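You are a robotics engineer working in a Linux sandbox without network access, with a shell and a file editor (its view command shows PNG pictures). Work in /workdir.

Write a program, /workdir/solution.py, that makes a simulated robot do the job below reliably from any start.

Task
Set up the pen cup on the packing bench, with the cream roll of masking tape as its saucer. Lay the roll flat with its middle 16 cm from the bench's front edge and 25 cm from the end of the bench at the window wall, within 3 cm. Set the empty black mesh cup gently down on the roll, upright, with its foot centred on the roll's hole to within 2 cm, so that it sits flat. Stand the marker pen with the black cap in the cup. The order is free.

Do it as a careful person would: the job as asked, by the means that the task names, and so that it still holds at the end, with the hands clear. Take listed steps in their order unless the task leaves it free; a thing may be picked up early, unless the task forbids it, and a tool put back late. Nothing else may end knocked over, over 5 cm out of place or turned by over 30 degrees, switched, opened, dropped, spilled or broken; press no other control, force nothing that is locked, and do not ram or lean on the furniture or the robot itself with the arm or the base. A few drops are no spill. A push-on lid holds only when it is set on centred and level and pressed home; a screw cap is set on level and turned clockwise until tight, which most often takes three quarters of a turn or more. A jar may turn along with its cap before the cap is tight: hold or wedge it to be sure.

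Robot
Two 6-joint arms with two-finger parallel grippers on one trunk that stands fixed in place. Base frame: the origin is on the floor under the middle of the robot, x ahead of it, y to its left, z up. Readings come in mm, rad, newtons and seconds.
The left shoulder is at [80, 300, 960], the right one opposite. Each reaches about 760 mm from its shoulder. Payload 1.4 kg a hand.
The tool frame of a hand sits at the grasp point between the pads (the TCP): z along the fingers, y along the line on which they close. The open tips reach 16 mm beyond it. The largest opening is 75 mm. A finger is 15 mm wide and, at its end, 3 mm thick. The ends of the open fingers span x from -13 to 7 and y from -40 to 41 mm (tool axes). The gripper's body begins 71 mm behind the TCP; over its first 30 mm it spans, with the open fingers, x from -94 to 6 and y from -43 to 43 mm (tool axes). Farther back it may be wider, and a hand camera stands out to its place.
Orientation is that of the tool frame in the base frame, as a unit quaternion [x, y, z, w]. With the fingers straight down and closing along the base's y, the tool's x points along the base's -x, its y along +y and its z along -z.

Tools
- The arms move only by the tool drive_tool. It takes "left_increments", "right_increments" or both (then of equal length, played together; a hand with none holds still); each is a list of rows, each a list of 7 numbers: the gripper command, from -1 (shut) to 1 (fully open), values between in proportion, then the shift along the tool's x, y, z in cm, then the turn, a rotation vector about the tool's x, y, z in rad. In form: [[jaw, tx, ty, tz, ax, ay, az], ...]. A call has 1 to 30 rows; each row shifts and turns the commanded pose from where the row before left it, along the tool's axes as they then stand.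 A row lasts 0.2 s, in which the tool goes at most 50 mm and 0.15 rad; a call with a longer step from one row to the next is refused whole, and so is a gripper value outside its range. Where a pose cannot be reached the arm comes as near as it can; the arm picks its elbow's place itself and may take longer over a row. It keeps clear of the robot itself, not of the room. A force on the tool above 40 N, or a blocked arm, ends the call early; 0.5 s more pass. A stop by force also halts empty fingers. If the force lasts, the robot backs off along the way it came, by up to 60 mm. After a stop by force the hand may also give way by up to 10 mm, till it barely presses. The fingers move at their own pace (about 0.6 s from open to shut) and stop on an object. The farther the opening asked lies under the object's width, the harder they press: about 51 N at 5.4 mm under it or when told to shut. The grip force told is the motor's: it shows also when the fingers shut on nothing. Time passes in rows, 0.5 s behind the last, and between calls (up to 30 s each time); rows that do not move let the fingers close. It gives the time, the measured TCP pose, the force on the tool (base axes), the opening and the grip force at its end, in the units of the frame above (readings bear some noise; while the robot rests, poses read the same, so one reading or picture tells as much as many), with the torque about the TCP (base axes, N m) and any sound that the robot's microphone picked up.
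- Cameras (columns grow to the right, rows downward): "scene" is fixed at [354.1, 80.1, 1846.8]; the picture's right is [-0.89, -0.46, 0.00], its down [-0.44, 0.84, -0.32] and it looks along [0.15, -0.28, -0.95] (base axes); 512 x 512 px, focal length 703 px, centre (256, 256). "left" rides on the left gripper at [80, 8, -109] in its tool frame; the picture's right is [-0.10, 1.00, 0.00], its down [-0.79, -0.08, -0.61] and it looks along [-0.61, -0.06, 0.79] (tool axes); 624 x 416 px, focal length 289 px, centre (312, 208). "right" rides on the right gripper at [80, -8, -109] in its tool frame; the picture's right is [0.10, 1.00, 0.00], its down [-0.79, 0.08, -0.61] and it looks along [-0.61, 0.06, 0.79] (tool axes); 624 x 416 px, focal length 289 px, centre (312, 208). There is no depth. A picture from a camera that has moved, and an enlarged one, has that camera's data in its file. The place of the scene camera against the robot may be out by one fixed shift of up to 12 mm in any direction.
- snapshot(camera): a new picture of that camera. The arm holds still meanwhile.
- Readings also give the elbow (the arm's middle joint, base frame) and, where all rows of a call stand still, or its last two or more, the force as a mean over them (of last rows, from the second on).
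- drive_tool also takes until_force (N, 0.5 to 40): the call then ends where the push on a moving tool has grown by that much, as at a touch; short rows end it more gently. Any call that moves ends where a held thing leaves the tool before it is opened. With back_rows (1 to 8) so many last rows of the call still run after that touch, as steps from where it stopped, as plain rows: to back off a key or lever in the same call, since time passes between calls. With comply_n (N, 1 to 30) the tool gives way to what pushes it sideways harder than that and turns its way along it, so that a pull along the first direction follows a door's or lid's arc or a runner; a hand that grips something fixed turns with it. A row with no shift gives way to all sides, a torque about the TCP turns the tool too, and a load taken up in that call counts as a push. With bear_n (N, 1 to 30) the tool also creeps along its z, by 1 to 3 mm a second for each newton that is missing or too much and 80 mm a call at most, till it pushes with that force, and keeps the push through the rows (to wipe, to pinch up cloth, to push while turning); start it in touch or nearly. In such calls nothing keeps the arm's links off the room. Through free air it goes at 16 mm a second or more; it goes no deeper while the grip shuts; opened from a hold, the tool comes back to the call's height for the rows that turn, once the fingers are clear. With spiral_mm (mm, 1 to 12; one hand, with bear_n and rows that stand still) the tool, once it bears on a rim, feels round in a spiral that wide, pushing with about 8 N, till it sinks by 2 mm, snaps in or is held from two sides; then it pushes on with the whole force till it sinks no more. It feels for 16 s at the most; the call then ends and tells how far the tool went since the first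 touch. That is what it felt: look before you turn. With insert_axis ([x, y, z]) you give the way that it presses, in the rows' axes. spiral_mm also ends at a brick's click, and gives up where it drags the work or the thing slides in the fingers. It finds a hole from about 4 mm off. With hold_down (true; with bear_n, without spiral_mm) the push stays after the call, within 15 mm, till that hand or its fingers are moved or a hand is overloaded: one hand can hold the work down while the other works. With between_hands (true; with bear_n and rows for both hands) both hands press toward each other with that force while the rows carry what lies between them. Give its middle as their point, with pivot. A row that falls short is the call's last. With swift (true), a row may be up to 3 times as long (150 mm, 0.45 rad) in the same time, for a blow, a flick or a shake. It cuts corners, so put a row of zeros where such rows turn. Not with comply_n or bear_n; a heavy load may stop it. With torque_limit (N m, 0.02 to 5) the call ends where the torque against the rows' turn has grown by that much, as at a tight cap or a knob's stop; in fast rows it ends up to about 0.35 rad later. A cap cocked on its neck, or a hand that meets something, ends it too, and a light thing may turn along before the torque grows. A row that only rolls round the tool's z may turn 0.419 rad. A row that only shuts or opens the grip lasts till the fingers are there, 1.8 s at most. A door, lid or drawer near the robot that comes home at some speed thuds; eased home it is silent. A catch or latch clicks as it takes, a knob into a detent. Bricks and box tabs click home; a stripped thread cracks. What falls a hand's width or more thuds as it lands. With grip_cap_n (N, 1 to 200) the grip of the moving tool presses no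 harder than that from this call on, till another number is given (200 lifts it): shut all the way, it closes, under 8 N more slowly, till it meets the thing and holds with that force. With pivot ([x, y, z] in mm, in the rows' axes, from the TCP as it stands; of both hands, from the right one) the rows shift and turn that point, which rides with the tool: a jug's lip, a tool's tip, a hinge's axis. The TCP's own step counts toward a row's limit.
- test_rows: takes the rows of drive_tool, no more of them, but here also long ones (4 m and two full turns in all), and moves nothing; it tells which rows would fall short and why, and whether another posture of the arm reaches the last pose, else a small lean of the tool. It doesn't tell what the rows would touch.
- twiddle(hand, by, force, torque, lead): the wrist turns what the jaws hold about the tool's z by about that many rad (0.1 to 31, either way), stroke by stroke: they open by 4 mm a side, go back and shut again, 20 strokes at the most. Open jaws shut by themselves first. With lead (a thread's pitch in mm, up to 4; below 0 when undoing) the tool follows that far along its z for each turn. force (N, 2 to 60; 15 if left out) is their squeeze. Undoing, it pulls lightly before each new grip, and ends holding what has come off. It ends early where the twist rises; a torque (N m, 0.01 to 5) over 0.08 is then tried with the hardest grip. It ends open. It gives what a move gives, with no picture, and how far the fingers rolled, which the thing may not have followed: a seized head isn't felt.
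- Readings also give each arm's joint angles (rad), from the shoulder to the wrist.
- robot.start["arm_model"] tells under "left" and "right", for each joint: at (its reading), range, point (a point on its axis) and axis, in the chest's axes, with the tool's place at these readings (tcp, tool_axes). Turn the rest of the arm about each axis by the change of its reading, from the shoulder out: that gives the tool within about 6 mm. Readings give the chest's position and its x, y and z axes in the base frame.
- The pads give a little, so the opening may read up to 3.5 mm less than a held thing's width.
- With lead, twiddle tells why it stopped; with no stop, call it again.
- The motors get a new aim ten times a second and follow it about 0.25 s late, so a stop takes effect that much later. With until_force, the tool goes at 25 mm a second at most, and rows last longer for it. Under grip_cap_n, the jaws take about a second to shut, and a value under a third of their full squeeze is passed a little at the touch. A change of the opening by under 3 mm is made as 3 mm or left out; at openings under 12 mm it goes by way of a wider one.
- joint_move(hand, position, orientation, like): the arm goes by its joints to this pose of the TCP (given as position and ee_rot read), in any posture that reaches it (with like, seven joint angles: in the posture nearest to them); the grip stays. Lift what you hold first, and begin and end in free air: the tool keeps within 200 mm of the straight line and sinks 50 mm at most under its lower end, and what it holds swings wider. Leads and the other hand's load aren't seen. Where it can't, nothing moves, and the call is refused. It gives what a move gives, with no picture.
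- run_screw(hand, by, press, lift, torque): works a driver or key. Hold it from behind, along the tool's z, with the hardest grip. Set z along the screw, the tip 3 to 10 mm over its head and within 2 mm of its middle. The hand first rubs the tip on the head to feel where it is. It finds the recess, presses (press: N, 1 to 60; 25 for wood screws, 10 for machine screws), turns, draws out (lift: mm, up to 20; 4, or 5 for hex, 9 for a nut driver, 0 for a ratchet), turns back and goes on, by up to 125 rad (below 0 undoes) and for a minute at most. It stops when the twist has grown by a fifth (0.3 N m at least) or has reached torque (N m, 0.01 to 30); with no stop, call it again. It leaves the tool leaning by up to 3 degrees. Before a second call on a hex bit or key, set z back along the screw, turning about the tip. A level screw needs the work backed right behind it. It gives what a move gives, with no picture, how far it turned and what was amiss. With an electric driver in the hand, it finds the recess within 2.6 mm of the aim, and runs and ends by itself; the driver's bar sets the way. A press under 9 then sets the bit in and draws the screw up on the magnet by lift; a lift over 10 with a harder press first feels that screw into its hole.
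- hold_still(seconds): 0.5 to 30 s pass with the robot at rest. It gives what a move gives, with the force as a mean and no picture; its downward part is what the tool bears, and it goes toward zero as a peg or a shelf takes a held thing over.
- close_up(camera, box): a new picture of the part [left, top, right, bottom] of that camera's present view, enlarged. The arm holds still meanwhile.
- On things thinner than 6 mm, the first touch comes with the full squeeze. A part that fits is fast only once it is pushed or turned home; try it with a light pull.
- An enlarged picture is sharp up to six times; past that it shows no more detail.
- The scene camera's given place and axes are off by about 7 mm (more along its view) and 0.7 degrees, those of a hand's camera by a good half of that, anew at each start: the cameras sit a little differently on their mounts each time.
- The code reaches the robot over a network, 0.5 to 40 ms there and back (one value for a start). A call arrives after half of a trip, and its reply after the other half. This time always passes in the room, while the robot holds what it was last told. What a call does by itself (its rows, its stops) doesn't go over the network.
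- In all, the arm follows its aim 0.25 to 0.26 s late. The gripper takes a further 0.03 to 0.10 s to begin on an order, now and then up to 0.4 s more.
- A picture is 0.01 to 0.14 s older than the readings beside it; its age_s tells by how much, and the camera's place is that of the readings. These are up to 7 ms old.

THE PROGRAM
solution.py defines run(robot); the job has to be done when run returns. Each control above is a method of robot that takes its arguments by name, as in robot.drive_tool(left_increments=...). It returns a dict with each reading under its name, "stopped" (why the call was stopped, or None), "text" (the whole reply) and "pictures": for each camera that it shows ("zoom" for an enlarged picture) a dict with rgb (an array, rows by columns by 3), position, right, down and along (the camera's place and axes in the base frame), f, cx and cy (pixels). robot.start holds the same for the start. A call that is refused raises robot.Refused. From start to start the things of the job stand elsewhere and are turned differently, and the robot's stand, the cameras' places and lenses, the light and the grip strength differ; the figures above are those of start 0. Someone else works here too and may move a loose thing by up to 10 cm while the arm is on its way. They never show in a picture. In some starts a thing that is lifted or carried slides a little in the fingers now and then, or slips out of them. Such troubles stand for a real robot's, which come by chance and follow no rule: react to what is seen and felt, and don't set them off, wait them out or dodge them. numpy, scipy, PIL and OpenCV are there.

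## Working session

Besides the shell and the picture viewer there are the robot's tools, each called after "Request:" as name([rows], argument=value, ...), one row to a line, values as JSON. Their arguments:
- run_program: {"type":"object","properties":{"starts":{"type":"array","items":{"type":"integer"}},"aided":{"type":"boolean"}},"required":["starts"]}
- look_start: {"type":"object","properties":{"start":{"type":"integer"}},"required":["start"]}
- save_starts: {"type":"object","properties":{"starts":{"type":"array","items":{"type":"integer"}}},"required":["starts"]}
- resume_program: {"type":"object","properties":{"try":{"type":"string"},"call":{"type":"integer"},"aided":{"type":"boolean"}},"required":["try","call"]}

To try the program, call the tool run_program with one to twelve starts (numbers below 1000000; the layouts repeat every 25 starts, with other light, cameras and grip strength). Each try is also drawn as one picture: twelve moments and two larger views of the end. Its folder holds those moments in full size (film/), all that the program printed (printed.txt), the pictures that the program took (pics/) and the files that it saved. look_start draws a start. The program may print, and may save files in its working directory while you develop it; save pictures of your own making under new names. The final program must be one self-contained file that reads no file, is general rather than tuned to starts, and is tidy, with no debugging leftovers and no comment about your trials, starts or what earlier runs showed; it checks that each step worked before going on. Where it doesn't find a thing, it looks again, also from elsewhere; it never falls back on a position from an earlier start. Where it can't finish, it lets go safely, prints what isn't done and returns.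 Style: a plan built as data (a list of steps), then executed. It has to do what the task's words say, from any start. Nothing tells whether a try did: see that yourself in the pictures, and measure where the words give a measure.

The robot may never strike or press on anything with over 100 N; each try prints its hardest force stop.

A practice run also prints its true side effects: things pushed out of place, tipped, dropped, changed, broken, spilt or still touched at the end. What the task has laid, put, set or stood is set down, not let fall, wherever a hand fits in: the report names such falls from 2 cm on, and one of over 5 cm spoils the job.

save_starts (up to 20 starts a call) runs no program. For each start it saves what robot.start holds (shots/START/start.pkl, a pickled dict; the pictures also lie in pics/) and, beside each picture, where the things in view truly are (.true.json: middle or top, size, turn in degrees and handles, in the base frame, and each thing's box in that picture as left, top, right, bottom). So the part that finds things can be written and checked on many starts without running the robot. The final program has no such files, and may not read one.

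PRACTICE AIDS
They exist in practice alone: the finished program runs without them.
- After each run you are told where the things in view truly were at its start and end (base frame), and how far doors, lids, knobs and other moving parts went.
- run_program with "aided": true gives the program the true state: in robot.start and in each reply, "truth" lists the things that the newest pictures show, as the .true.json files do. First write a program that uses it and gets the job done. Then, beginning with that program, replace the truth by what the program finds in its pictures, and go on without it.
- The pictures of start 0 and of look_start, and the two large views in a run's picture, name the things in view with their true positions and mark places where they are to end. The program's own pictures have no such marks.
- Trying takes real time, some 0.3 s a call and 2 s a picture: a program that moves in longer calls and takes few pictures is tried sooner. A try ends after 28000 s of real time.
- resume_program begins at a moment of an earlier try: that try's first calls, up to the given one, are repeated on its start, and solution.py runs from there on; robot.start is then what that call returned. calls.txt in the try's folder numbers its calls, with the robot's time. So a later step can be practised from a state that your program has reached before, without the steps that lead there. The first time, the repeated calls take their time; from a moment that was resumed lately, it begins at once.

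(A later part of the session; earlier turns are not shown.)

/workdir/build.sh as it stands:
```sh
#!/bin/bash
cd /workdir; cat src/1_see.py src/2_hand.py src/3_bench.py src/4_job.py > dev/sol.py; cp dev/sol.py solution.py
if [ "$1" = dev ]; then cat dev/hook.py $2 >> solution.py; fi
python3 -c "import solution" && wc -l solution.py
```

```bash
cd /workdir && cat src/1_see.py; cat dev/fake.py
```

```text
"""Lays the tape roll at its place on the bench, sets the mesh cup on it and stands the marker in the cup.

Things are found by fitting their outlines to the pictures. All places are kept as the scene camera sees
them; each hand learns from its own camera how its readings differ from that. Lengths are in mm.
"""
import copy
from dataclasses import dataclass
from typing import Callable

import cv2
import numpy as np
from scipy.spatial.transform import Rotation, Slerp

FROM_FRONT, FROM_END = 160.0, 250.0
BENCH_TOP, SLAB = 850.0, 28.0
UP = np.array([0.0, 0.0, 1.0])
DARK, BRIGHT, PALE, MESH = range(4)
RANDOM = np.random.default_rng(0)


class Trouble(Exception):
    """A step went otherwise than planned: the robot lets go, looks again and retries."""


def unit(vector):
    vector = np.asarray(vector, float)
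    return vector / np.maximum(np.linalg.norm(vector, axis=-1, keepdims=True), 1e-9)


def level(vector):
    return np.asarray(vector, float) * [1, 1, 0]


def norm(vector):
    return float(np.linalg.norm(vector))


def turn(rotvec):
    return Rotation.from_rotvec(rotvec).as_matrix()


def rotvec_of(matrix):
    return Rotation.from_matrix(matrix).as_rotvec()


def angle_between(a, b):
    return float(np.arctan2(norm(np.cross(a, b)), np.dot(a, b)))


def swing_onto(a, b):
    """The least turn that takes direction a to direction b."""
    return turn(unit(np.cross(a, b)) * angle_between(a, b))


# ---------------------------------------------------------------- the things and how they are seen

@dataclass(frozen=True)
class Shape:
    """A solid of revolution; heights count along its axis from its middle, and each edge names the cue that
    is high on its inner side."""
    name: str
    radius: float
    length: float
    corners: tuple  # radius, height, outer (1) or inner (-1) wall, upper (1) or lower (-1) face, cue
    marks: tuple    # radius, height, the face's normal, the way to the inner side (both radial, axial), cue
    flanks: tuple   # radius, from height, to height, cue
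    sure: float     # share of the outline that has to match


ROLL = Shape("roll", 56.0, 25.0,
             corners=((56, 12.5, 1, 1, PALE), (56, -12.5, 1, -1, PALE)),
             marks=((40.7, 12.5, (0, 1), (1, 0), BRIGHT),),
             flanks=((56, -11, 11, PALE),), sure=0.55)
CUP = Shape("cup", 40.0, 98.0,
            corners=((40.8, 49, 1, 1, DARK), (40.8, 42.9, 1, -1, DARK), (37.8, 49, -1, 1, DARK),
                     (37.8, 42.7, -1, -1, DARK), (39.6, -49, 1, -1, DARK), (41, -39.5, 1, 1, DARK)),
            marks=(),
            flanks=((39.4, -36, 39, MESH), (40.8, 44.5, 47.5, MESH)), sure=0.55)
PEN = Shape("pen", 9.0, 135.0,
            corners=((7.2, 67.5, 1, 1, DARK), (8.2, -67.5, 1, -1, DARK)),
            marks=((8.5, 18.7, (1, 0), (0, -1), BRIGHT), (8.3, -59.5, (1, 0), (0, 1), BRIGHT)),
            flanks=((8.8, 22, 62, DARK), (8.4, -57, 16, PALE)), sure=0.7)


@dataclass
class Thing:
    """A shape at a place. The cup's axis points to its mouth, the pen's to its cap."""
    shape: Shape
    middle: np.ndarray
    axis: np.ndarray
    quality: float = 0.0
    share: float = 0.0

    def along(self, height):
        return self.middle + height * self.axis

    @property
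    def foot(self):
        return self.along(-np.sign(self.axis[2]) * self.shape.length / 2)

    @property
    def tilt(self):
        return angle_between(self.axis, UP)

    @property
    def top(self):
        return self.middle[2] + half_height(self.shape, self.axis)

    @property
    def sure(self):
        return self.quality >= self.shape.sure

    def levelled(self):
        """The thing standing plumb or lying level, whichever is nearer."""
        stands = self.shape is not PEN and abs(self.axis[2]) > 0.7
        return Thing(self.shape, self.middle, np.sign(self.axis[2]) * UP if stands else unit(level(self.axis)))

    def apart(self, other, distance):
        return norm(level(self.middle - other.middle)) > distance or angle_between(self.axis, other.axis) > 0.17

    def skin(self):
        """Points on the circles round its ends and its middle."""
        first = unit(np.cross(self.axis, [0.3, 0.5, 0.1]))
        ring = turn(np.outer(np.arange(12) * np.pi / 6, self.axis)) @ first * self.shape.radius
        return np.concatenate([self.along(k * self.shape.length) + ring for k in (-0.5, 0, 0.5)])


def half_height(shape, axis):
    upright = np.minimum(np.abs(axis[..., 2]), 1)
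    return upright * shape.length / 2 + np.sqrt(1 - upright ** 2) * shape.radius


def eye_frames(middle, axis, eye):
    """For things at these places, the rows (towards the eye, sideways, axis)."""
    out = eye - middle
    first = unit(out - np.sum(out * axis, -1, keepdims=True) * axis)
    return np.stack([first, np.cross(axis, first), axis], -2)


def outline(thing, eye):
    """The edge points that show, in the thing's eye frame, with their tangents, inward directions and cues."""
    shape = thing.shape
    far, _, high = eye_frames(thing.middle, thing.axis, eye) @ (eye - thing.middle)
    parts = []

    def circle(radius, height, inward, cue, shows):
        angle = np.linspace(-np.pi, np.pi, int(np.clip(1.2 * radius, 16, 64)), endpoint=False) + 0.04
        out = np.c_[np.cos(angle), np.sin(angle), 0 * angle]
        out = out[shows(far * out[:, 0] - radius, high - height)]
        parts.append((radius * out + height * UP, np.cross(UP, out), inward[0] * out + inward[1] * UP,
                      np.full(len(out), cue)))

    for radius, height, wall, face, cue in shape.corners:
        circle(radius, height, (-wall, -face), cue, lambda a, b: (wall * a > 0) != (face * b > 0))
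    for radius, height, normal, inward, cue in shape.marks:
        circle(radius, height, inward, cue, lambda a, b: normal[0] * a + normal[1] * b > 0.15 * np.hypot(a, b))
    for radius, low, top, cue in shape.flanks:
        if far > 1.5 * radius:
            heights = np.linspace(low, top, max(3, int((top - low) / 5)))[:, None]
            ones = np.ones_like(heights)
            for sign in (1, -1):
                out = np.array([radius / far, sign * np.sqrt(1 - (radius / far) ** 2), 0.0])
                parts.append((radius * out + heights * UP, ones * UP, -ones * out, np.full(len(heights), cue)))
    points, tangents, inward, cues = (np.concatenate(column) for column in zip(*parts))
    keep = np.ones(len(points), bool)
    if shape is CUP:
        # An edge of the black rim doesn't show against the rim's other side or the cup's own floor.
        rays = points - [far, 0, high]
        share = (far ** 2 - np.sum(points[:, :2] ** 2, 1)) / np.sum(rays[:, :2] ** 2, 1)
        other = high + share * rays[:, 2]
        covered = (np.abs(other - 46 - 0.6 * inward[:, 2]) < 3.3) | (share > 1) & (other < -40)
        keep = (points[:, 2] < 40) | ~covered
    return points[keep], tangents[keep], inward[keep], cues[keep]


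def disc(radius):
    return cv2.getStructuringElement(cv2.MORPH_ELLIPSE, (2 * round(radius) + 1,) * 2)


def robust_step(rows, offset, weight, prior, drift, scale):
    """A least-squares step that pays little heed to stray edges; prior and drift tie it to the first guess."""
    step = np.zeros(rows.shape[1])
    for width in (3 * scale, 2 * scale, scale, scale):
        w = weight / (1 + ((offset - rows @ step) / width) ** 2) ** 2
        step = np.linalg.solve(rows.T @ (rows * w[:, None]) + prior, rows.T @ (w * offset) - prior @ drift)
    return step


class View:
    """A picture with its camera, and maps of its colours relative to the bench's wood."""

    def __init__(self, picture, wood=None):
        self.eye = np.array(picture["position"], float)
        self.axes = np.array([picture["right"], picture["down"], picture["along"]], float).T
        self.f = picture["f"]
        self.centre = np.array([picture["cx"], picture["cy"]]) - 0.5
        rgb = cv2.GaussianBlur(picture["rgb"].astype(np.float32), (0, 0), 0.6) + 8
        self.height, self.width = rgb.shape[:2]
        grey = rgb.mean(2)
        warm = np.log(rgb[..., 0] / rgb[..., 2])
        lit = grey > 0.7 * np.median(grey)
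        woody = lit & (warm > max(0.2, np.percentile(warm[lit], 92) - 0.15))
        if wood is None or woody.mean() > 0.08:
            woody = woody if woody.any() else lit
            wood = np.median(warm[woody]), np.median(grey[woody])
        self.wood = wood
        self.warm = warm - wood[0]
        self.light = np.log(grey / wood[1])
        shade = np.sqrt(grey / wood[1])
        pale = np.clip(-self.warm / 0.4, -0.2, 1.3) * np.clip((self.light + 0.9) / 0.4, 0, 1)
        black = 0.6 * np.clip(-self.warm / 0.7, 0, 1) - shade / 0.4
        zoom = self.f / max(self.eye[2] - BENCH_TOP, 150)
        solid = cv2.morphologyEx(black, cv2.MORPH_OPEN, disc(0.6 * zoom))
        filled = cv2.morphologyEx(black, cv2.MORPH_CLOSE, disc(2.0 * zoom))
        self.cues = np.stack([solid, shade / 0.25, pale, filled]).astype(np.float32)
        self.hidden = np.zeros((self.height, self.width), np.uint8)

    def copy(self):
        twin = copy.copy(self)
        twin.hidden = self.hidden.copy()
        return twin

    def project(self, points):
        local = (np.asarray(points, float) - self.eye) @ self.axes
        return local[..., :2] / np.maximum(local[..., 2:], 1.0) * self.f + self.centre

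    def on_plane(self, pixels, height):
        rays = np.c_[(pixels - self.centre) / self.f, np.ones(len(pixels))] @ self.axes.T
        return self.eye + rays * ((height - self.eye[2]) / np.minimum(rays[:, 2:], -1e-3))

    def scale(self, point):
        """Pixels to the mm at this point."""
        return self.f / norm(point - self.eye)

    def index(self, pixels):
        x, y = np.moveaxis(np.round(pixels).astype(int), -1, 0)
        return np.clip(y, 0, self.height - 1), np.clip(x, 0, self.width - 1)

    def hide(self, points, margin=3):
        """Leaves what lies behind the convex hull of these points out of all fits."""
        hull = cv2.convexHull(np.clip(self.project(points), -4000, 4000).round().astype(np.int32))
        cv2.fillConvexPoly(self.hidden, hull, 1)
        cv2.polylines(self.hidden, [hull], True, 1, 2 * int(margin) + 1)

    def shows(self, pixels):
        y, x = self.index(pixels)
        return (x > 2) & (x < self.width - 3) & (y > 2) & (y < self.height - 3) & (self.hidden[y, x] == 0)

    def edge_frame(self, points, tangents, inward):
        """The pixels of edge points, and the edges' outward normals in the picture."""
        pixels = self.project(points)
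        normals = unit(self.project(points + 0.1 * tangents) - pixels)[..., ::-1] * [1, -1]
        wrong = np.sum(normals * (self.project(points + 0.1 * inward) - pixels), -1, keepdims=True) > 0
        return pixels, np.where(wrong, -normals, normals)

    def nearest_edges(self, pixels, normals, cues, reach):
        """The offset along each normal to the likeliest step down of its cue, and that step's size."""
        offsets = np.arange(-reach - 2, reach + 2.01, 0.5)
        profile = np.zeros((len(pixels), len(offsets)), np.float32)
        for aside in (-1.0, 0.0, 1.0):
            base = pixels + aside * normals[:, ::-1] * [1, -1]
            grid = (base[:, None] + offsets[None, :, None] * normals[:, None]).astype(np.float32)
            for cue in np.unique(cues):
                profile[cues == cue] += cv2.remap(self.cues[cue], grid[cues == cue], None, cv2.INTER_LINEAR,
                                                  borderMode=cv2.BORDER_REPLICATE) / 3
        step = (profile[:, :-6] + profile[:, 1:-5] - profile[:, 5:-1] - profile[:, 6:]) / 2
        before, here, after = step[:, :-2], step[:, 1:-1], step[:, 2:]
        offsets = offsets[4:-4]
        merit = np.where((here >= before) & (here > after), np.minimum(here, 1), 0) * np.exp(-(offsets / reach) ** 2)
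        best = np.arange(len(pixels)), merit.argmax(1)
        bend = np.minimum(before[best] + after[best] - 2 * here[best], -1e-6)
        fine = np.clip(0.25 * (before[best] - after[best]) / bend, -0.25, 0.25)
        return offsets[best[1]] + fine, np.where(merit[best] > 0, here[best], 0)

    def pull(self, points, tangents, inward, cues, reach):
        """Which edge points show; for these their offsets to the picture's edges, the weights of the offsets,
        and how a shift of each point moves it across its edge. None if too few show."""
        pixels, normals = self.edge_frame(points, tangents, inward)
        seen = self.shows(pixels)
        if seen.sum() < 12:
            return None
        pixels, normals = pixels[seen], normals[seen]
        offset, size = self.nearest_edges(pixels, normals, cues[seen], reach)
        depth = (points[seen] - self.eye) @ self.axes[:, 2]
        slope = np.c_[self.f * normals, -np.sum(normals * (pixels - self.centre), 1)] / depth[:, None] @ self.axes.T
        return seen, offset, np.clip((size - 0.1) / 0.15, 0, 1), slope

    def contrast(self, points, tangents, inward, cues, maps, gap):
        """For each set of edge points, how well the blurred cue maps fall across its edges."""
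        pixels, normals = self.edge_frame(points, tangents, inward)
        inner, outer = (maps[(cues, *self.index(pixels + way * gap * normals))] for way in (-1, 1))
        return np.where(self.shows(pixels), np.clip(inner - outer, -0.3, 0.6), 0.1).mean(-1)

    def refine(self, guess, shift=10.0, swing=0.1):
        """Fits a thing's outline from a near guess; shift and swing (rad) say how far it is likely to be off.
        Shadow and glare blur smooth flanks, so their width is left a little free."""
        thing = Thing(guess.shape, np.array(guess.middle, float), guess.axis)
        scale = self.scale(thing.middle)
        prior = np.diag(2.0 / np.r_[np.broadcast_to(shift, 3), np.broadcast_to(swing, 3), scale, scale] ** 2)
        drift = np.zeros(8)
        widest = int(np.clip(4 * scale, 4, 10))
        for reach in (widest, widest, 4, 3, 3, 3):
            points, tangents, inward, cues = outline(thing, self.eye)
            frame = eye_frames(thing.middle, thing.axis, self.eye)
            pulled = self.pull(thing.middle + points @ frame, tangents @ frame, inward @ frame, cues, reach)
            if pulled is None:
                return Thing(guess.shape, guess.middle, guess.axis)
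            seen, offset, weight, slope = pulled
            flanks = tangents[seen, 2:] * (cues[seen, None] == [DARK, PALE])
            rows = np.c_[slope, np.cross(points[seen] @ frame, slope), flanks]
            step = robust_step(rows, offset, weight, prior, drift, max(1.0, reach / 3))
            thing.middle, thing.axis = thing.middle + step[:3], turn(step[3:6]) @ thing.axis
            drift[:6] += step[:6]
        thing.share = seen.mean()
        matched = np.abs(offset - rows @ step) < np.clip(0.8 * scale, 1.25, 2.2)
        thing.quality = float(np.mean(weight * matched)) * min(1.0, thing.share / 0.4)
        return thing

    def search(self, shape, middles, axes, shift=10.0, swing=0.1):
        """The best fit that starts from any of these many places."""
        if shape is PEN:
            pixels = self.project(middles - 5 * axes)
            white = self.shows(pixels) & (self.cues[PALE][self.index(pixels)] > 0.4)
            if white.any():
                middles, axes = middles[white], axes[white]
        sample = Thing(shape, middles.mean(0), axes[0])
        model = outline(sample, self.eye)
        gap = max(1.5, 3.2 * self.scale(sample.middle))
        maps = np.stack([cv2.GaussianBlur(cue, (0, 0), gap / 2) for cue in self.cues])
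        for size, keep in ((14, 6000), (48, 600), (len(model[0]), 600)):
            points, tangents, inward, cues = (column[np.linspace(0, len(column) - 1, size).astype(int)]
                                              for column in model)
            scores = []
            for k in range(0, len(middles), 4000):
                frames = eye_frames(middles[k:k + 4000], axes[k:k + 4000], self.eye)
                scores.append(self.contrast(middles[k:k + 4000, None] + points @ frames, tangents @ frames,
                                            inward @ frames, cues, maps, gap))
            order = np.argsort(-np.concatenate(scores))[:keep]
            middles, axes = middles[order], axes[order]
        fits = []
        while len(middles) and len(fits) < 10:
            fits.append(self.refine(Thing(shape, middles[0], axes[0]), shift, swing))
            apart = np.linalg.norm(middles - middles[0], axis=1) + 40 * np.linalg.norm(axes - axes[0], axis=1) > 7
            middles, axes = middles[apart], axes[apart]
        best = max(fits, key=lambda fit: fit.quality * fit.share ** 0.3)
        return max(best, self.refine(best, shift, swing), key=lambda fit: fit.quality)

    def search_near(self, guess, spread, swing=0.04, count=20000):
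        """The best fit about a guess that may be off by this spread along, and this swing about, each base axis."""
        middles = guess.middle + RANDOM.normal(size=(count, 3)) * spread
        axes = unit(guess.axis + np.cross(RANDOM.normal(size=(count, 3)) * swing, guess.axis))
        return self.search(guess.shape, middles, axes, swing=2 * np.array(swing))


def strewn(shape, centre, reach, tilts, count, lift=(0.0, 0.0)):
    """Random places on the bench within reach of a centre, with the axis tilted within a range (degrees)."""
    tilt, yaw = np.radians(RANDOM.uniform(*tilts, count)), RANDOM.uniform(0, 2 * np.pi, count)
    axes = np.c_[np.sin(tilt) * np.cos(yaw), np.sin(tilt) * np.sin(yaw), np.cos(tilt)]
    heights = BENCH_TOP + half_height(shape, axes) + RANDOM.uniform(*lift, count)
    return np.c_[centre[:2] + RANDOM.uniform(-reach, reach, (count, 2)), heights], axes


"""offline planner test: perfect readings, perception replaced by truth"""
import sys,pickle,io,contextlib,time; sys.path.insert(0,'/workdir/dev')
import sol,lay,numpy as np
from sol import *
from multiprocessing import Pool
np.set_printoptions(precision=1,suppress=True,linewidth=200)
NAME={ROLL:'masking tape',CUP:'pen pot',PEN:'marker pen'}
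class R:
    class Refused(Exception): pass
    def __init__(s,i): s.start=pickle.load(open(f'/workdir/shots/{i}/start.pkl','rb'))
    def snapshot(s,camera): return s.start
W={}; LOG=[]
def play(s,rows):
    s.read=s.aim; s.parked=False; LOG.append(len(rows))
    if s.jaw>-0.99: s.opening=(s.jaw+1)*37.5
    elif s.load is None: s.opening={ROLL:18,CUP:5,PEN:16}[W['target']]
Hand.play=play
def sink(s,pose,near=0):
    s.nudge(pose.at-s.pose.at); return 0.0
Hand.sink=sink
Hand.find_mount=lambda s,v:None
def survey(s):
    for h in s.hands: s.park(h)
    if s.bench is None:
        v=View(s.robot.start['pictures']['scene'])
        s.bench=Bench(*find_corner(v)); off=W['off']=s.bench.corner-np.r_[W['corner'],850]
        for h in s.hands: h.read=h.aim=h.read; h.bias=-off+W['rng'].normal(size=3)*4; h.twist=turn(W['rng'].normal(size=3)*0.025)
        for sh,t in W['orig'].items(): s.things[sh]=Thing(sh,t.middle+off,t.axis)
        for h in s.hands:
            k=h.read; h.read=W['start'][h.name]; h.hide_from(v); h.read=k
        s.bench.map_clutter(v)
        for sh,t in W['th'].items(): s.things[sh]=Thing(sh,t.middle+off,t.axis)
    s.bench.pen_stands=abs(s.things[PEN].axis[2])>0.7
    for sh in (ROLL,CUP,PEN): s.settle(s.things[sh])
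Job.survey=survey
Job.recheck=lambda s,sh:set(sh)
def home_in(s,hand,shape,*a):
    W['target']=shape; hand.matched=True; return True
Job.home_in=home_in
Job.sight=lambda s,v,sh,sp:s.things[sh]
Hand.look=lambda s:None
Hand.match=lambda s,a,b:setattr(s,'matched',True)
Job.check_load=lambda s,h:None
_ch=Job.choose
def choose(s,shape,*a):
    r=_ch(s,shape,*a); W['ch'][shape.name]=r[0] and (r[0].name[0],round(np.degrees(r[1].tilt)),round(np.degrees(r[1].turn)),r[1].side); return r
Job.choose=choose
def one(a):
    i,seed=a; rng=np.random.default_rng(seed*100+i); W.clear(); LOG.clear(); T=lay.truth(i); c=np.array(lay.corner(i),float)[:2]
    th={}
    for sh,n in NAME.items():
        y=np.radians(T[n]['yaw']); th[sh]=Thing(sh,np.array(T[n]['centre']),np.array([np.cos(y),np.sin(y),0]) if sh is PEN else UP)
    W['orig']=dict(th); mv=''
    if seed:
        sh=[ROLL,CUP,PEN][seed%3]
        for _ in range(1000):
            d=unit(level(rng.normal(size=3)))*rng.uniform(55,100); t=Thing(sh,th[sh].middle+d,turn(UP*rng.uniform(-.3,.3))@th[sh].axis)
            sk=t.skin()
            if (sk[:,:2]-c).min()>5 and all(Bench.gap(sk,o).min()>5 for k,o in th.items() if k is not sh) and norm(t.middle[:2]-c-[300,450])>100 and norm(t.middle[:2]-c-[460,120])>110 and (sk[:,1]-c[1]).max()<470: break
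        th[sh]=t; mv=f"{sh.name}->{t.middle[:2]-c}"
    r=R(i); W.update(th=th,corner=c,rng=rng,ch={})
    W['start']={n:Pose(np.array(r.start[n+'_position']),Rotation.from_quat(r.start[n+'_ee_rot']).as_matrix()) for n in ('left','right')}
    o=io.StringIO(); t0=time.time()
    with contextlib.redirect_stdout(o):
        try: run(r)
        except Exception:
            import traceback; print(traceback.format_exc())
    L=o.getvalue().strip().split('\n')
    return i,seed,mv,L,dict(W['ch']),sum(LOG),time.time()-t0
if __name__=='__main__':
    seeds=range(int(sys.argv[1]),int(sys.argv[2])); ii=[int(x) for x in sys.argv[3:]] or range(25)
    bad=0
    with Pool(2) as p:
        for i,seed,mv,L,ch,rows,dt in p.imap(one,[(i,s) for s in seeds for i in ii]):
            bad+=L[-1]!='all done'
            tr=[l for l in L if not l.startswith(('lay the','set the','stand the','not done','all done'))]
            if tr or L[-1]!='all done' or len(L)>5: print('BAD' if L[-1]!='all done' else 'ok ',i,seed,mv,list(ch.values())[-1],len(L),[(l[:44],tr.count(l)) for l in dict.fromkeys(tr)][:3],flush=True)
    print('bad',bad)
```

```bash
cd /workdir && cat dev/hook.py && ./build.sh dev && cat dev/sum.py
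```

```text
# ======== development hook ========
import pickle as _pk, time as _tm, traceback as _tb
import builtins as _bi
_LOG=[]
def print(*a):
    m=' '.join(str(x) for x in a); _LOG.append(m)
    if not m.startswith(('   ','lay the','set the','stand the')): _bi.print(m)
np.set_printoptions(precision=1,suppress=True,linewidth=220)
_T={}; _LOOKS=[]; _S={'t':0,'n':0,'npic':0,'job':None}
_NAME={'roll':'masking tape','cup':'pen pot','pen':'marker pen'}
def _tr():
    return ' '.join(f"{k}{[int(x) for x in _T[n]['centre']]}t{_T[n]['tilt']}" for k,n in _NAME.items() if n in _T)
class _Proxy:
    def __init__(s,r): s._r=r; s.start=r.start; s.Refused=r.Refused; s._up(r.start)
    def _up(s,rep):
        for t in rep.get('truth',[]) or []:
            o=_T.get(t['name']); _T[t['name']]=t; j=_S['job']
            if o and j and t['name'] in _NAME.values() and norm(np.subtract(o['centre'],t['centre']))>8 and not any(h.load and _NAME[h.load.shape.name]==t['name'] for h in j.hands) and _S.get('rel')!=t['name']:
                print(f"   ** TRUE MOVE {t['name']} {o['centre']} yaw {o['yaw']} -> {t['centre']} yaw {t['yaw']} call {_S['n']} tag {_S.get('tag')}")
            if _S.get('rel')==t['name']: _S['rel']=None
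        _S['t']=rep.get('t',_S['t'])
    def __getattr__(s,n):
        f=getattr(s._r,n)
        def g(**k):
            rep=f(**k); _S['rep']=rep; s._up(rep); _S['n']+=1
            if rep.get('stopped') or 'sound' in rep.get('text','').lower() or 'short' in rep.get('text',''): print('   !! call',_S['n'],rep.get('stopped'),[l for l in rep['text'].split('\n') if not l.startswith(('left_','right_','chest','t:')) and 'allow a turn' not in l])
            return rep
        return g
_vi=View.__init__
def _vinit(s,picture,wood=None):
    _vi(s,picture,wood); s._png=cv2.imencode('.png',picture['rgb'])[1]; s._pic={k:v for k,v in picture.items() if k!='rgb'}; s._id=_S['npic']; _S['npic']+=1; s._fits=[]; _S['view']=s
    _LOOKS.append(dict(png=s._png,pic=s._pic,wood=wood,fits=s._fits,truth={k:dict(_T[n]) for k,n in _NAME.items() if n in _T},call=_S['n'],tag=_S.get('tag')))
View.__init__=_vinit
def _rec(v,fit,guess=None):
    v._fits.append(dict(eye=v.eye,axes=v.axes,hidden=cv2.imencode('.png',v.hidden)[1],shape=fit.shape.name,middle=fit.middle,axis=fit.axis,q=fit.quality,share=fit.share,guess=None if guess is None else (guess.middle,guess.axis),tag=_S.get('tag')))
_se=View.search
def _search(s,shape,*a,**k):
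    _S['in']=True; f=_se(s,shape,*a,**k); _S['in']=False; _rec(s,f,_S.pop('guess',None))
    print(f"      v{s._id} search {shape.name} {f.middle} {f.axis.round(2).tolist()} q{f.quality:.2f} s{f.share:.2f}"); return f
View.search=_search
_sn=View.search_near
def _near(s,g,*a,**k): _S['guess']=g; return _sn(s,g,*a,**k)
View.search_near=_near
_rf=View.refine
def _refine(s,g,*a,**k):
    f=_rf(s,g,*a,**k)
    if not _S.get('in'): _rec(s,f,g); print(f"      v{s._id} refine {f.shape.name} d{f.middle-g.middle} q{f.quality:.2f} s{f.share:.2f}")
    return f
View.refine=_refine
def _wrap(cls,name,after):
    f=getattr(cls,name)
    def g(s,*a,**k):
        old=_S.get('tag')
        if cls is Job: _S['tag']=name
        try: r=f(s,*a,**k)
        finally: _S['tag']=old
        m=after(s,r,*a,**k)
        if m: print(f"   [{_S['n']} t{_S['t']:.0f}] {name}: {m}")
        return r
    setattr(cls,name,g)
_deg=lambda R:np.degrees(rotvec_of(R))
def _err(t):
    n=_NAME[t.shape.name]
    return t.middle-_T[n]['centre']-_S.get('off',0) if n in _T else None
def _sv(s,r):
    if _NAME['roll'] in _T: _S['off']=level(s.things[ROLL].middle-_T[_NAME['roll']]['centre'])
    m=f"corner {s.bench.corner[:2]} {np.degrees(np.arctan2(s.bench.ways[0][1],s.bench.ways[0][0])):.1f} dz {s.scene_shift[2]:.1f} "+' '.join(f"{t.shape.name} {s.bench.local(t.middle)} z{t.middle[2]:.0f} t{np.degrees(t.tilt):.0f}" for t in s.things.values())+f" stands {s.bench.pen_stands} TRUE {_tr()}"
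    return m
_wrap(Job,'survey',_sv)
_wrap(Hand,'match',lambda s,r,seen,known:f"{s.name} {seen.shape.name} d{seen.middle-known.middle} {np.degrees(angle_between(seen.axis,known.axis)):.1f}deg bias {s.bias} twist {_deg(s.twist)} mounts {len(s.mounts)}")
_wrap(Hand,'sink',lambda s,r,pose,*a:f"miss {s.pose.at-pose.at} {_deg(s.pose.axes@pose.axes.T)} lag {s.read.at-s.aim.at} F {s.bearing}")
_wrap(Hand,'reach',lambda s,r,pose,*a,**k:f"miss {s.pose.at-pose.at} {_deg(s.pose.axes@pose.axes.T)} lag {s.read.at-s.aim.at}" if norm(s.pose.at-pose.at)>(a[0] if a else 2) else None)
_wrap(Hand,'set_jaw',lambda s,r,o:f"{o:.0f} -> {s.opening}" if o==0 else None)
_wrap(Job,'choose',lambda s,r,*a:None if r[0] is None else f"{r[0].name} tilt {np.degrees(r[1].tilt):.0f} turn {np.degrees(r[1].turn):.0f} side {r[1].side}")
_wrap(Job,'check_load',lambda s,r,h,*a:f"{h.load.middle} {h.load.axis.round(3).tolist()} tilt {np.degrees(h.held.tilt):.1f} err {_err(h.held)} open {h.opening} TRUE {_tr()}")
_ji=Job.__init__
def _jinit(s,r): _ji(s,r); _S['job']=s
Job.__init__=_jinit
_jr=Job.release
def _rel(s,h):
    _S['rel']=n=_NAME[h.load.shape.name]; a=_T[n]['centre'] if n in _T else None; _jr(s,h)
    if a: print('   release',n,'fell',np.subtract(_T[n]['centre'],a))
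Job.release=_rel
_wrap(Job,'recheck',lambda s,r,sh:'saw '+' '.join(x.name for x in r))
for _n in ('sight','release','make_safe'): _wrap(Job,_n,lambda *a:None)
_PL=[]
_pl=Hand.play
def _play(s,rows):
    try: _pl(s,rows)
    finally: _PL.append(dict(n=_S['n'],t=_S['t'],hand=s.name,aim=s.aim.at.copy(),aimR=s.aim.axes.copy(),read=s.read.at.copy(),readR=s.read.axes.copy(),pose=s.pose.at.copy(),force=_S['rep'].get(s.name+'_wrist_force'),q=_S['rep'].get(s.name+'_joint angles'),open=s.opening,rows=len(rows),sink=_S.get('sink'),load=s.load and s.load.shape.name,truth={k:(_T[n]['centre'],_T[n]['tilt']) for k,n in _NAME.items() if n in _T}))
Hand.play=_play
_sk=Hand.sink
def _sink(s,pose,*a,**k):
    _S['sink']=(_S['n'],pose.at.copy())
    try: return _sk(s,pose,*a,**k)
    finally: _S['sink']=None
Hand.sink=_sink
_run=run
def run(robot):
    t0=_tm.process_time()
    try: _run(_Proxy(robot))
    except Exception: _tb.print_exc(); print(_tb.format_exc()); print('CRASH')
    print('cpu',round(_tm.process_time()-t0,1),'calls',_S['n'],'pics',_S['npic'])
    open('log.txt','w').write('\n'.join(_LOG)+'\n')
    _pk.dump(_LOOKS,open('looks.pkl','wb')); _pk.dump(_PL,open('plays.pkl','wb'))
1512 solution.py
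"""one line per start: true end state and events"""
import sys,glob,re,pickle,numpy as np
sys.path.insert(0,'/workdir/dev')
for r in sys.argv[1:]:
  for d in sorted(glob.glob(f'/workdir/runs/{int(r):03d}_start*'),key=lambda d:int(d.split('start')[-1])):
    L=open(d+'/log.txt').read().split('\n'); o=[]
    for l in L:
        if 'survey:' in l:
            m=re.search(r'TRUE roll\[(.*?)\].*cup\[(.*?)\]t(\S+)',l)
            if m:
                a,b=eval(m.group(1)),eval(m.group(2))
                if abs(b[2]-924)<4 and o and o[-1].startswith(('cup','pen')): o[-1]+=f"->({b[0]-a[0]},{b[1]-a[1]})t{m.group(3)}"
        elif l.startswith('   release'):
            n={'masking':'roll','pen':'cup','marker':'pen'}[l.split()[1]]; o.append(n+'['+','.join(x.rstrip('.') for x in re.search(r'\[(.*)\]',l).group(1).split())+']')
        elif 'TRUE MOVE' in l: o.append('MV:'+l.split()[3]+'@'+l.split()[-3])
        elif '!!' in l: o.append('!!'+l[11:70])
    print(d.split('/')[-1],' '.join(o)[:330],'|',L[-3][:20])
```

Request:
run_program(starts=[16,17,18,19,20,21,22,23,24,7], aided=true)

```text
start 16: the program ran to its end; ended at 298 s after 255 calls; force stops 0; side effects: none; picture: runs/011_start16/film.png
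truly, at the start (base frame, mm): masking tape middle [481.0, -273.0, 862.0], turned 7.0 degrees; pen pot middle [681.0, -138.0, 899.0], turned -11.0 degrees; marker pen middle [380.0, -95.0, 859.0], turned 106.0 degrees; pick-up card middle [480.0, 80.0, 850.0], turned -86.0 degrees; rubber stamp middle [640.0, 100.0, 889.0], turned -82.0 degrees; parcel scale middle [755.0, 350.0, 1060.0], turned -90.0 degrees; top drawer middle [561.0, -20.0, 641.0], slid to 0.0 (shut 0.0, open 328.0); tape dispenser middle [800.0, -230.0, 886.0], turned 0.0 degrees
truly, at the end (base frame, mm): masking tape middle [505.0, -103.0, 862.0], turned 30.0 degrees; pen pot middle [518.0, -110.0, 924.0], turned -11.0 degrees; marker pen middle [534.0, -118.0, 946.0], turned 152.0 degrees; pick-up card middle [480.0, 80.0, 850.0], turned -86.0 degrees; rubber stamp middle [640.0, 100.0, 889.0], turned -82.0 degrees
truly, parts that move: top drawer slides from 0 (shut) to 328 (open) mm: 0 at the start, 0 to 0 on the way, 0 at the end; ink pad lid turns from 0 (shut) to 170 (open) degrees: 170 at the start, 170 to 170 on the way, 170 at the end; parcel scale tare button slides from 0 (shut) to 2 (open) mm: -0 at the start, -0 to -0 on the way, -0 at the end; second drawer slides from 0 (shut) to 328 (open) mm: 0 at the start, 0 to 0 on the way, 0 at the end
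the hand doesn't see the cup
the cup has been moved by 73 mm
the cup is no longer on the roll
the hand doesn't see the cup
all done
cpu 40.0 calls 255 pics 91

start 17: the program ran to its end; ended at 187 s after 162 calls; force stops 0; side effects: none; picture: runs/011_start17/film.png
truly, at the start (base frame, mm): masking tape middle [484.0, -130.0, 862.0], turned 94.0 degrees; pen pot middle [633.0, -194.0, 899.0], turned -33.0 degrees; marker pen middle [361.0, 21.0, 859.0], turned -80.0 degrees; pick-up card middle [480.0, 130.0, 850.0], turned -86.0 degrees; rubber stamp middle [640.0, 150.0, 889.0], turned -82.0 degrees; parcel scale middle [755.0, 400.0, 1060.0], turned -90.0 degrees; top drawer middle [561.0, 30.0, 641.0], slid to 0.0 (shut 0.0, open 328.0); tape dispenser middle [800.0, -180.0, 886.0], turned 0.0 degrees; ink pad middle [804.0, 130.0, 857.0], turned -90.0 degrees
truly, at the end (base frame, mm): masking tape middle [503.0, -50.0, 862.0], turned 97.0 degrees; pen pot middle [516.0, -49.0, 924.0], turned -28.0 degrees; marker pen middle [528.0, -42.0, 946.0], turned 25.0 degrees; pick-up card middle [480.0, 130.0, 850.0], turned -86.0 degrees; rubber stamp middle [640.0, 150.0, 889.0], turned -82.0 degrees
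truly, parts that move: top drawer slides from 0 (shut) to 328 (open) mm: 0 at the start, 0 to 0 on the way, 0 at the end; parcel scale tare button slides from 0 (shut) to 2 (open) mm: -0 at the start, -0 to -0 on the way, -0 at the end; ink pad lid turns from 0 (shut) to 170 (open) degrees: 170 at the start, 170 to 170 on the way, 170 at the end; second drawer slides from 0 (shut) to 328 (open) mm: 0 at the start, 0 to 0 on the way, 0 at the end
the hand doesn't see the pen
all done
cpu 35.9 calls 162 pics 65

start 18: the program ran to its end; ended at 219 s after 196 calls; force stops 0; side effects: none; picture: runs/011_start18/film.png
truly, at the start (base frame, mm): masking tape middle [496.0, -233.0, 862.0], turned 65.0 degrees; pen pot middle [667.0, -259.0, 899.0], turned -69.0 degrees; marker pen middle [464.0, 56.0, 859.0], turned -100.0 degrees; parcel scale tare button middle [606.0, 290.0, 914.0], slid to -0.0 (shut 0.0, open 2.0); pick-up card middle [530.0, 80.0, 850.0], turned -86.0 degrees; rubber stamp middle [690.0, 100.0, 889.0], turned -82.0 degrees; parcel scale middle [805.0, 350.0, 1060.0], turned -90.0 degrees; top drawer middle [611.0, -20.0, 641.0], slid to 0.0 (shut 0.0, open 328.0)
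truly, at the end (base frame, mm): masking tape middle [552.0, -98.0, 862.0], turned 74.0 degrees; pen pot middle [561.0, -97.0, 924.0], turned -51.0 degrees; marker pen middle [583.0, -94.0, 946.0], turned -136.0 degrees; parcel scale tare button middle [606.0, 290.0, 914.0], slid to -0.0 (shut 0.0, open 2.0); pick-up card middle [527.0, 80.0, 850.0], turned -86.0 degrees; rubber stamp middle [690.0, 100.0, 889.0], turned -82.0 degrees
truly, parts that move: parcel scale tare button slides from 0 (shut) to 2 (open) mm: -0 at the start, -0 to -0 on the way, -0 at the end; top drawer slides from 0 (shut) to 328 (open) mm: 0 at the start, 0 to 0 on the way, 0 at the end; second drawer slides from 0 (shut) to 328 (open) mm: 0 at the start, 0 to 0 on the way, 0 at the end; ink pad lid turns from 0 (shut) to 170 (open) degrees: 170 at the start, 170 to 170 on the way, 170 at the end
the roll has been moved by 50 mm
the roll has been moved by 28 mm
all done
cpu 40.4 calls 196 pics 78

start 19: the program ran to its end; ended at 160 s after 144 calls; force stops 0; side effects: none; picture: runs/011_start19/film.png
truly, at the start (base frame, mm): masking tape middle [558.0, -181.0, 862.0], turned 82.0 degrees; pen pot middle [696.0, -66.0, 899.0], turned 162.0 degrees; marker pen middle [427.0, -17.0, 859.0], turned -119.0 degrees; parcel scale tare button middle [606.0, 340.0, 914.0], slid to -0.0 (shut 0.0, open 2.0); pick-up card middle [530.0, 130.0, 850.0], turned -86.0 degrees; rubber stamp middle [690.0, 150.0, 889.0], turned -82.0 degrees; top drawer middle [611.0, 30.0, 641.0], slid to 0.0 (shut 0.0, open 328.0); parcel scale middle [805.0, 400.0, 1060.0], turned -90.0 degrees
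truly, at the end (base frame, mm): masking tape middle [557.0, -50.0, 862.0], turned 92.0 degrees; pen pot middle [568.0, -47.0, 924.0], turned 175.0 degrees; marker pen middle [591.0, -43.0, 946.0], turned -153.0 degrees; pick-up card middle [530.0, 130.0, 850.0], turned -86.0 degrees; parcel scale tare button middle [606.0, 340.0, 914.0], slid to -0.0 (shut 0.0, open 2.0); rubber stamp middle [690.0, 150.0, 889.0], turned -82.0 degrees
truly, parts that move: parcel scale tare button slides from 0 (shut) to 2 (open) mm: -0 at the start, -0 to -0 on the way, -0 at the end; top drawer slides from 0 (shut) to 328 (open) mm: 0 at the start, 0 to 0 on the way, 0 at the end; ink pad lid turns from 0 (shut) to 170 (open) degrees: 170 at the start, 170 to 170 on the way, 170 at the end; second drawer slides from 0 (shut) to 328 (open) mm: 0 at the start, 0 to 0 on the way, 0 at the end
all done
cpu 24.0 calls 144 pics 54

start 20: the program ran to its end; ended at 157 s after 136 calls; force stops 0; side effects: none; picture: runs/011_start20/film.png
truly, at the start (base frame, mm): masking tape middle [451.0, -175.0, 862.0], turned 115.0 degrees; pen pot middle [631.0, -207.0, 899.0], turned 14.0 degrees; marker pen middle [421.0, 49.0, 859.0], turned -59.0 degrees; parcel scale tare button middle [606.0, 340.0, 914.0], slid to -0.0 (shut 0.0, open 2.0); pick-up card middle [530.0, 130.0, 850.0], turned -86.0 degrees; rubber stamp middle [690.0, 150.0, 889.0], turned -82.0 degrees; top drawer middle [611.0, 30.0, 641.0], slid to 0.0 (shut 0.0, open 328.0); parcel scale middle [805.0, 400.0, 1060.0], turned -90.0 degrees
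truly, at the end (base frame, mm): masking tape middle [555.0, -47.0, 862.0], turned 129.0 degrees; pen pot middle [566.0, -49.0, 924.0], turned 27.0 degrees; marker pen middle [584.0, -52.0, 946.0], turned 167.0 degrees; pick-up card middle [530.0, 130.0, 850.0], turned -86.0 degrees; parcel scale tare button middle [606.0, 340.0, 914.0], slid to -0.0 (shut 0.0, open 2.0); rubber stamp middle [690.0, 150.0, 889.0], turned -82.0 degrees
truly, parts that move: parcel scale tare button slides from 0 (shut) to 2 (open) mm: -0 at the start, -0 to -0 on the way, -0 at the end; top drawer slides from 0 (shut) to 328 (open) mm: 0 at the start, 0 to 0 on the way, 0 at the end; ink pad lid turns from 0 (shut) to 170 (open) degrees: 170 at the start, 170 to 170 on the way, 170 at the end; second drawer slides from 0 (shut) to 328 (open) mm: 0 at the start, 0 to 0 on the way, 0 at the end
all done
cpu 24.8 calls 136 pics 54

start 21: the program ran to its end; ended at 288 s after 263 calls; force stops 0; side effects: none; picture: runs/011_start21/film.png
truly, at the start (base frame, mm): masking tape middle [459.0, -133.0, 862.0], turned 1.0 degrees; pen pot middle [585.0, -218.0, 899.0], turned -59.0 degrees; marker pen middle [366.0, 63.0, 859.0], turned 91.0 degrees; pick-up card middle [430.0, 130.0, 850.0], turned -86.0 degrees; rubber stamp middle [590.0, 150.0, 889.0], turned -82.0 degrees; parcel scale middle [705.0, 400.0, 1060.0], turned -90.0 degrees; tape dispenser middle [750.0, -180.0, 886.0], turned 0.0 degrees; top drawer middle [511.0, 30.0, 641.0], slid to 0.0 (shut 0.0, open 328.0); ink pad middle [754.0, 130.0, 857.0], turned -90.0 degrees
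truly, at the end (base frame, mm): masking tape middle [455.0, -48.0, 862.0], turned 0.0 degrees; pen pot middle [462.0, -46.0, 924.0], turned -25.0 degrees; marker pen middle [366.0, 63.0, 859.0], turned 91.0 degrees; parcel scale tare button middle [506.0, 340.0, 914.0], slid to -0.0 (shut 0.0, open 2.0); pick-up card middle [430.0, 130.0, 850.0], turned -86.0 degrees; rubber stamp middle [590.0, 150.0, 889.0], turned -82.0 degrees; parcel scale middle [705.0, 400.0, 1060.0], turned -90.0 degrees
truly, parts that move: top drawer slides from 0 (shut) to 328 (open) mm: 0 at the start, 0 to 0 on the way, 0 at the end; parcel scale tare button slides from 0 (shut) to 2 (open) mm: -0 at the start, -0 to -0 on the way, -0 at the end; ink pad lid turns from 0 (shut) to 170 (open) degrees: 170 at the start, 170 to 170 on the way, 170 at the end; second drawer slides from 0 (shut) to 328 (open) mm: 0 at the start, 0 to 0 on the way, 0 at the end
the roll has been moved by 55 mm
the cameras disagree about the pen
the left hand doesn't get where it is sent
the cameras disagree about the pen
the cameras disagree about the pen
the pen is no longer where it was
the pen is no longer where it was
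the pen is no longer where it was
the pen is no longer where it was
not done: stand the pen in the cup
cpu 53.6 calls 263 pics 124

start 22: the program ran to its end; ended at 208 s after 182 calls; force stops 0; side effects: none; picture: runs/011_start22/film.png
truly, at the start (base frame, mm): masking tape middle [540.0, -194.0, 862.0], turned -30.0 degrees; pen pot middle [700.0, -264.0, 899.0], turned 75.0 degrees; marker pen middle [437.0, 7.0, 859.0], turned 102.0 degrees; pick-up card middle [530.0, 130.0, 850.0], turned -86.0 degrees; rubber stamp middle [690.0, 150.0, 889.0], turned -82.0 degrees; top drawer middle [611.0, 30.0, 641.0], slid to 0.0 (shut 0.0, open 328.0); parcel scale middle [805.0, 400.0, 1060.0], turned -90.0 degrees
truly, at the end (base frame, mm): masking tape middle [556.0, -50.0, 862.0], turned -17.0 degrees; pen pot middle [564.0, -47.0, 924.0], turned 102.0 degrees; marker pen middle [582.0, -38.0, 946.0], turned -159.0 degrees; pick-up card middle [530.0, 130.0, 850.0], turned -86.0 degrees; rubber stamp middle [690.0, 150.0, 889.0], turned -82.0 degrees
truly, parts that move: top drawer slides from 0 (shut) to 328 (open) mm: 0 at the start, 0 to 0 on the way, 0 at the end; parcel scale tare button slides from 0 (shut) to 2 (open) mm: -0 at the start, -0 to -0 on the way, -0 at the end; second drawer slides from 0 (shut) to 328 (open) mm: 0 at the start, 0 to 0 on the way, 0 at the end; ink pad lid turns from 0 (shut) to 170 (open) degrees: 170 at the start, 170 to 170 on the way, 170 at the end
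all done
cpu 43.2 calls 182 pics 71

start 23: the program ran to its end; ended at 162 s after 145 calls; force stops 0; side effects: none; picture: runs/011_start23/film.png
truly, at the start (base frame, mm): masking tape middle [337.0, -169.0, 862.0], turned 180.0 degrees; pen pot middle [620.0, -78.0, 899.0], turned -129.0 degrees; marker pen middle [341.0, 81.0, 859.0], turned -95.0 degrees; parcel scale tare button middle [506.0, 340.0, 914.0], slid to -0.0 (shut 0.0, open 2.0); pick-up card middle [430.0, 130.0, 850.0], turned -86.0 degrees; rubber stamp middle [590.0, 150.0, 889.0], turned -82.0 degrees; parcel scale middle [705.0, 400.0, 1060.0], turned -90.0 degrees; tape dispenser middle [750.0, -180.0, 886.0], turned 0.0 degrees; ink pad middle [754.0, 130.0, 857.0], turned -90.0 degrees
truly, at the end (base frame, mm): masking tape middle [453.0, -51.0, 862.0], turned -170.0 degrees; pen pot middle [467.0, -51.0, 924.0], turned -121.0 degrees; marker pen middle [489.0, -50.0, 946.0], turned 171.0 degrees; parcel scale tare button middle [506.0, 340.0, 914.0], slid to -0.0 (shut 0.0, open 2.0); pick-up card middle [430.0, 130.0, 850.0], turned -86.0 degrees; rubber stamp middle [590.0, 150.0, 889.0], turned -82.0 degrees; parcel scale middle [705.0, 400.0, 1060.0], turned -90.0 degrees
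truly, parts that move: parcel scale tare button slides from 0 (shut) to 2 (open) mm: -0 at the start, -0 to -0 on the way, -0 at the end; top drawer slides from 0 (shut) to 328 (open) mm: 0 at the start, 0 to 0 on the way, 0 at the end; ink pad lid turns from 0 (shut) to 170 (open) degrees: 170 at the start, 170 to 170 on the way, 170 at the end
all done
cpu 28.1 calls 145 pics 55

start 24: the program ran to its end; ended at 168 s after 146 calls; force stops 0; side effects: none; picture: runs/011_start24/film.png
truly, at the start (base frame, mm): masking tape middle [433.0, -184.0, 862.0], turned -94.0 degrees; pen pot middle [676.0, -41.0, 899.0], turned 24.0 degrees; marker pen middle [429.0, -27.0, 859.0], turned 112.0 degrees; pick-up card middle [530.0, 130.0, 850.0], turned -86.0 degrees; rubber stamp middle [690.0, 150.0, 889.0], turned -82.0 degrees; top drawer middle [611.0, 30.0, 641.0], slid to 0.0 (shut 0.0, open 328.0); parcel scale middle [805.0, 400.0, 1060.0], turned -90.0 degrees
truly, at the end (base frame, mm): masking tape middle [559.0, -49.0, 862.0], turned -82.0 degrees; pen pot middle [570.0, -47.0, 924.0], turned 26.0 degrees; marker pen middle [589.0, -46.0, 946.0], turned -171.0 degrees; pick-up card middle [530.0, 130.0, 850.0], turned -86.0 degrees; rubber stamp middle [690.0, 150.0, 889.0], turned -82.0 degrees
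truly, parts that move: top drawer slides from 0 (shut) to 328 (open) mm: 0 at the start, 0 to 0 on the way, 0 at the end; parcel scale tare button slides from 0 (shut) to 2 (open) mm: -0 at the start, -0 to -0 on the way, -0 at the end; ink pad lid turns from 0 (shut) to 170 (open) degrees: 170 at the start, 170 to 170 on the way, 170 at the end; second drawer slides from 0 (shut) to 328 (open) mm: 0 at the start, 0 to 0 on the way, 0 at the end
the roll has been moved by 76 mm
all done
cpu 27.1 calls 146 pics 56

start 7: the program ran to its end; ended at 171 s after 153 calls; force stops 0; side effects: none; picture: runs/011_start7/film.png
truly, at the start (base frame, mm): masking tape middle [527.0, -220.0, 862.0], turned -92.0 degrees; pen pot middle [710.0, -45.0, 899.0], turned -83.0 degrees; marker pen middle [449.0, 10.0, 859.0], turned 71.0 degrees; pick-up card middle [530.0, 130.0, 850.0], turned -86.0 degrees; rubber stamp middle [690.0, 150.0, 889.0], turned -82.0 degrees; top drawer middle [611.0, 30.0, 641.0], slid to 0.0 (shut 0.0, open 328.0); parcel scale middle [805.0, 400.0, 1060.0], turned -90.0 degrees
truly, at the end (base frame, mm): masking tape middle [553.0, -47.0, 862.0], turned -81.0 degrees; pen pot middle [565.0, -42.0, 924.0], turned -112.0 degrees; marker pen middle [586.0, -37.0, 946.0], turned -159.0 degrees; pick-up card middle [530.0, 130.0, 850.0], turned -86.0 degrees; rubber stamp middle [690.0, 150.0, 889.0], turned -82.0 degrees
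truly, parts that move: top drawer slides from 0 (shut) to 328 (open) mm: 0 at the start, 0 to 0 on the way, 0 at the end; parcel scale tare button slides from 0 (shut) to 2 (open) mm: -0 at the start, -0 to -0 on the way, -0 at the end; second drawer slides from 0 (shut) to 328 (open) mm: 0 at the start, 0 to 0 on the way, 0 at the end; ink pad lid turns from 0 (shut) to 170 (open) degrees: 170 at the start, 170 to 170 on the way, 170 at the end
all done
cpu 27.8 calls 153 pics 55
```

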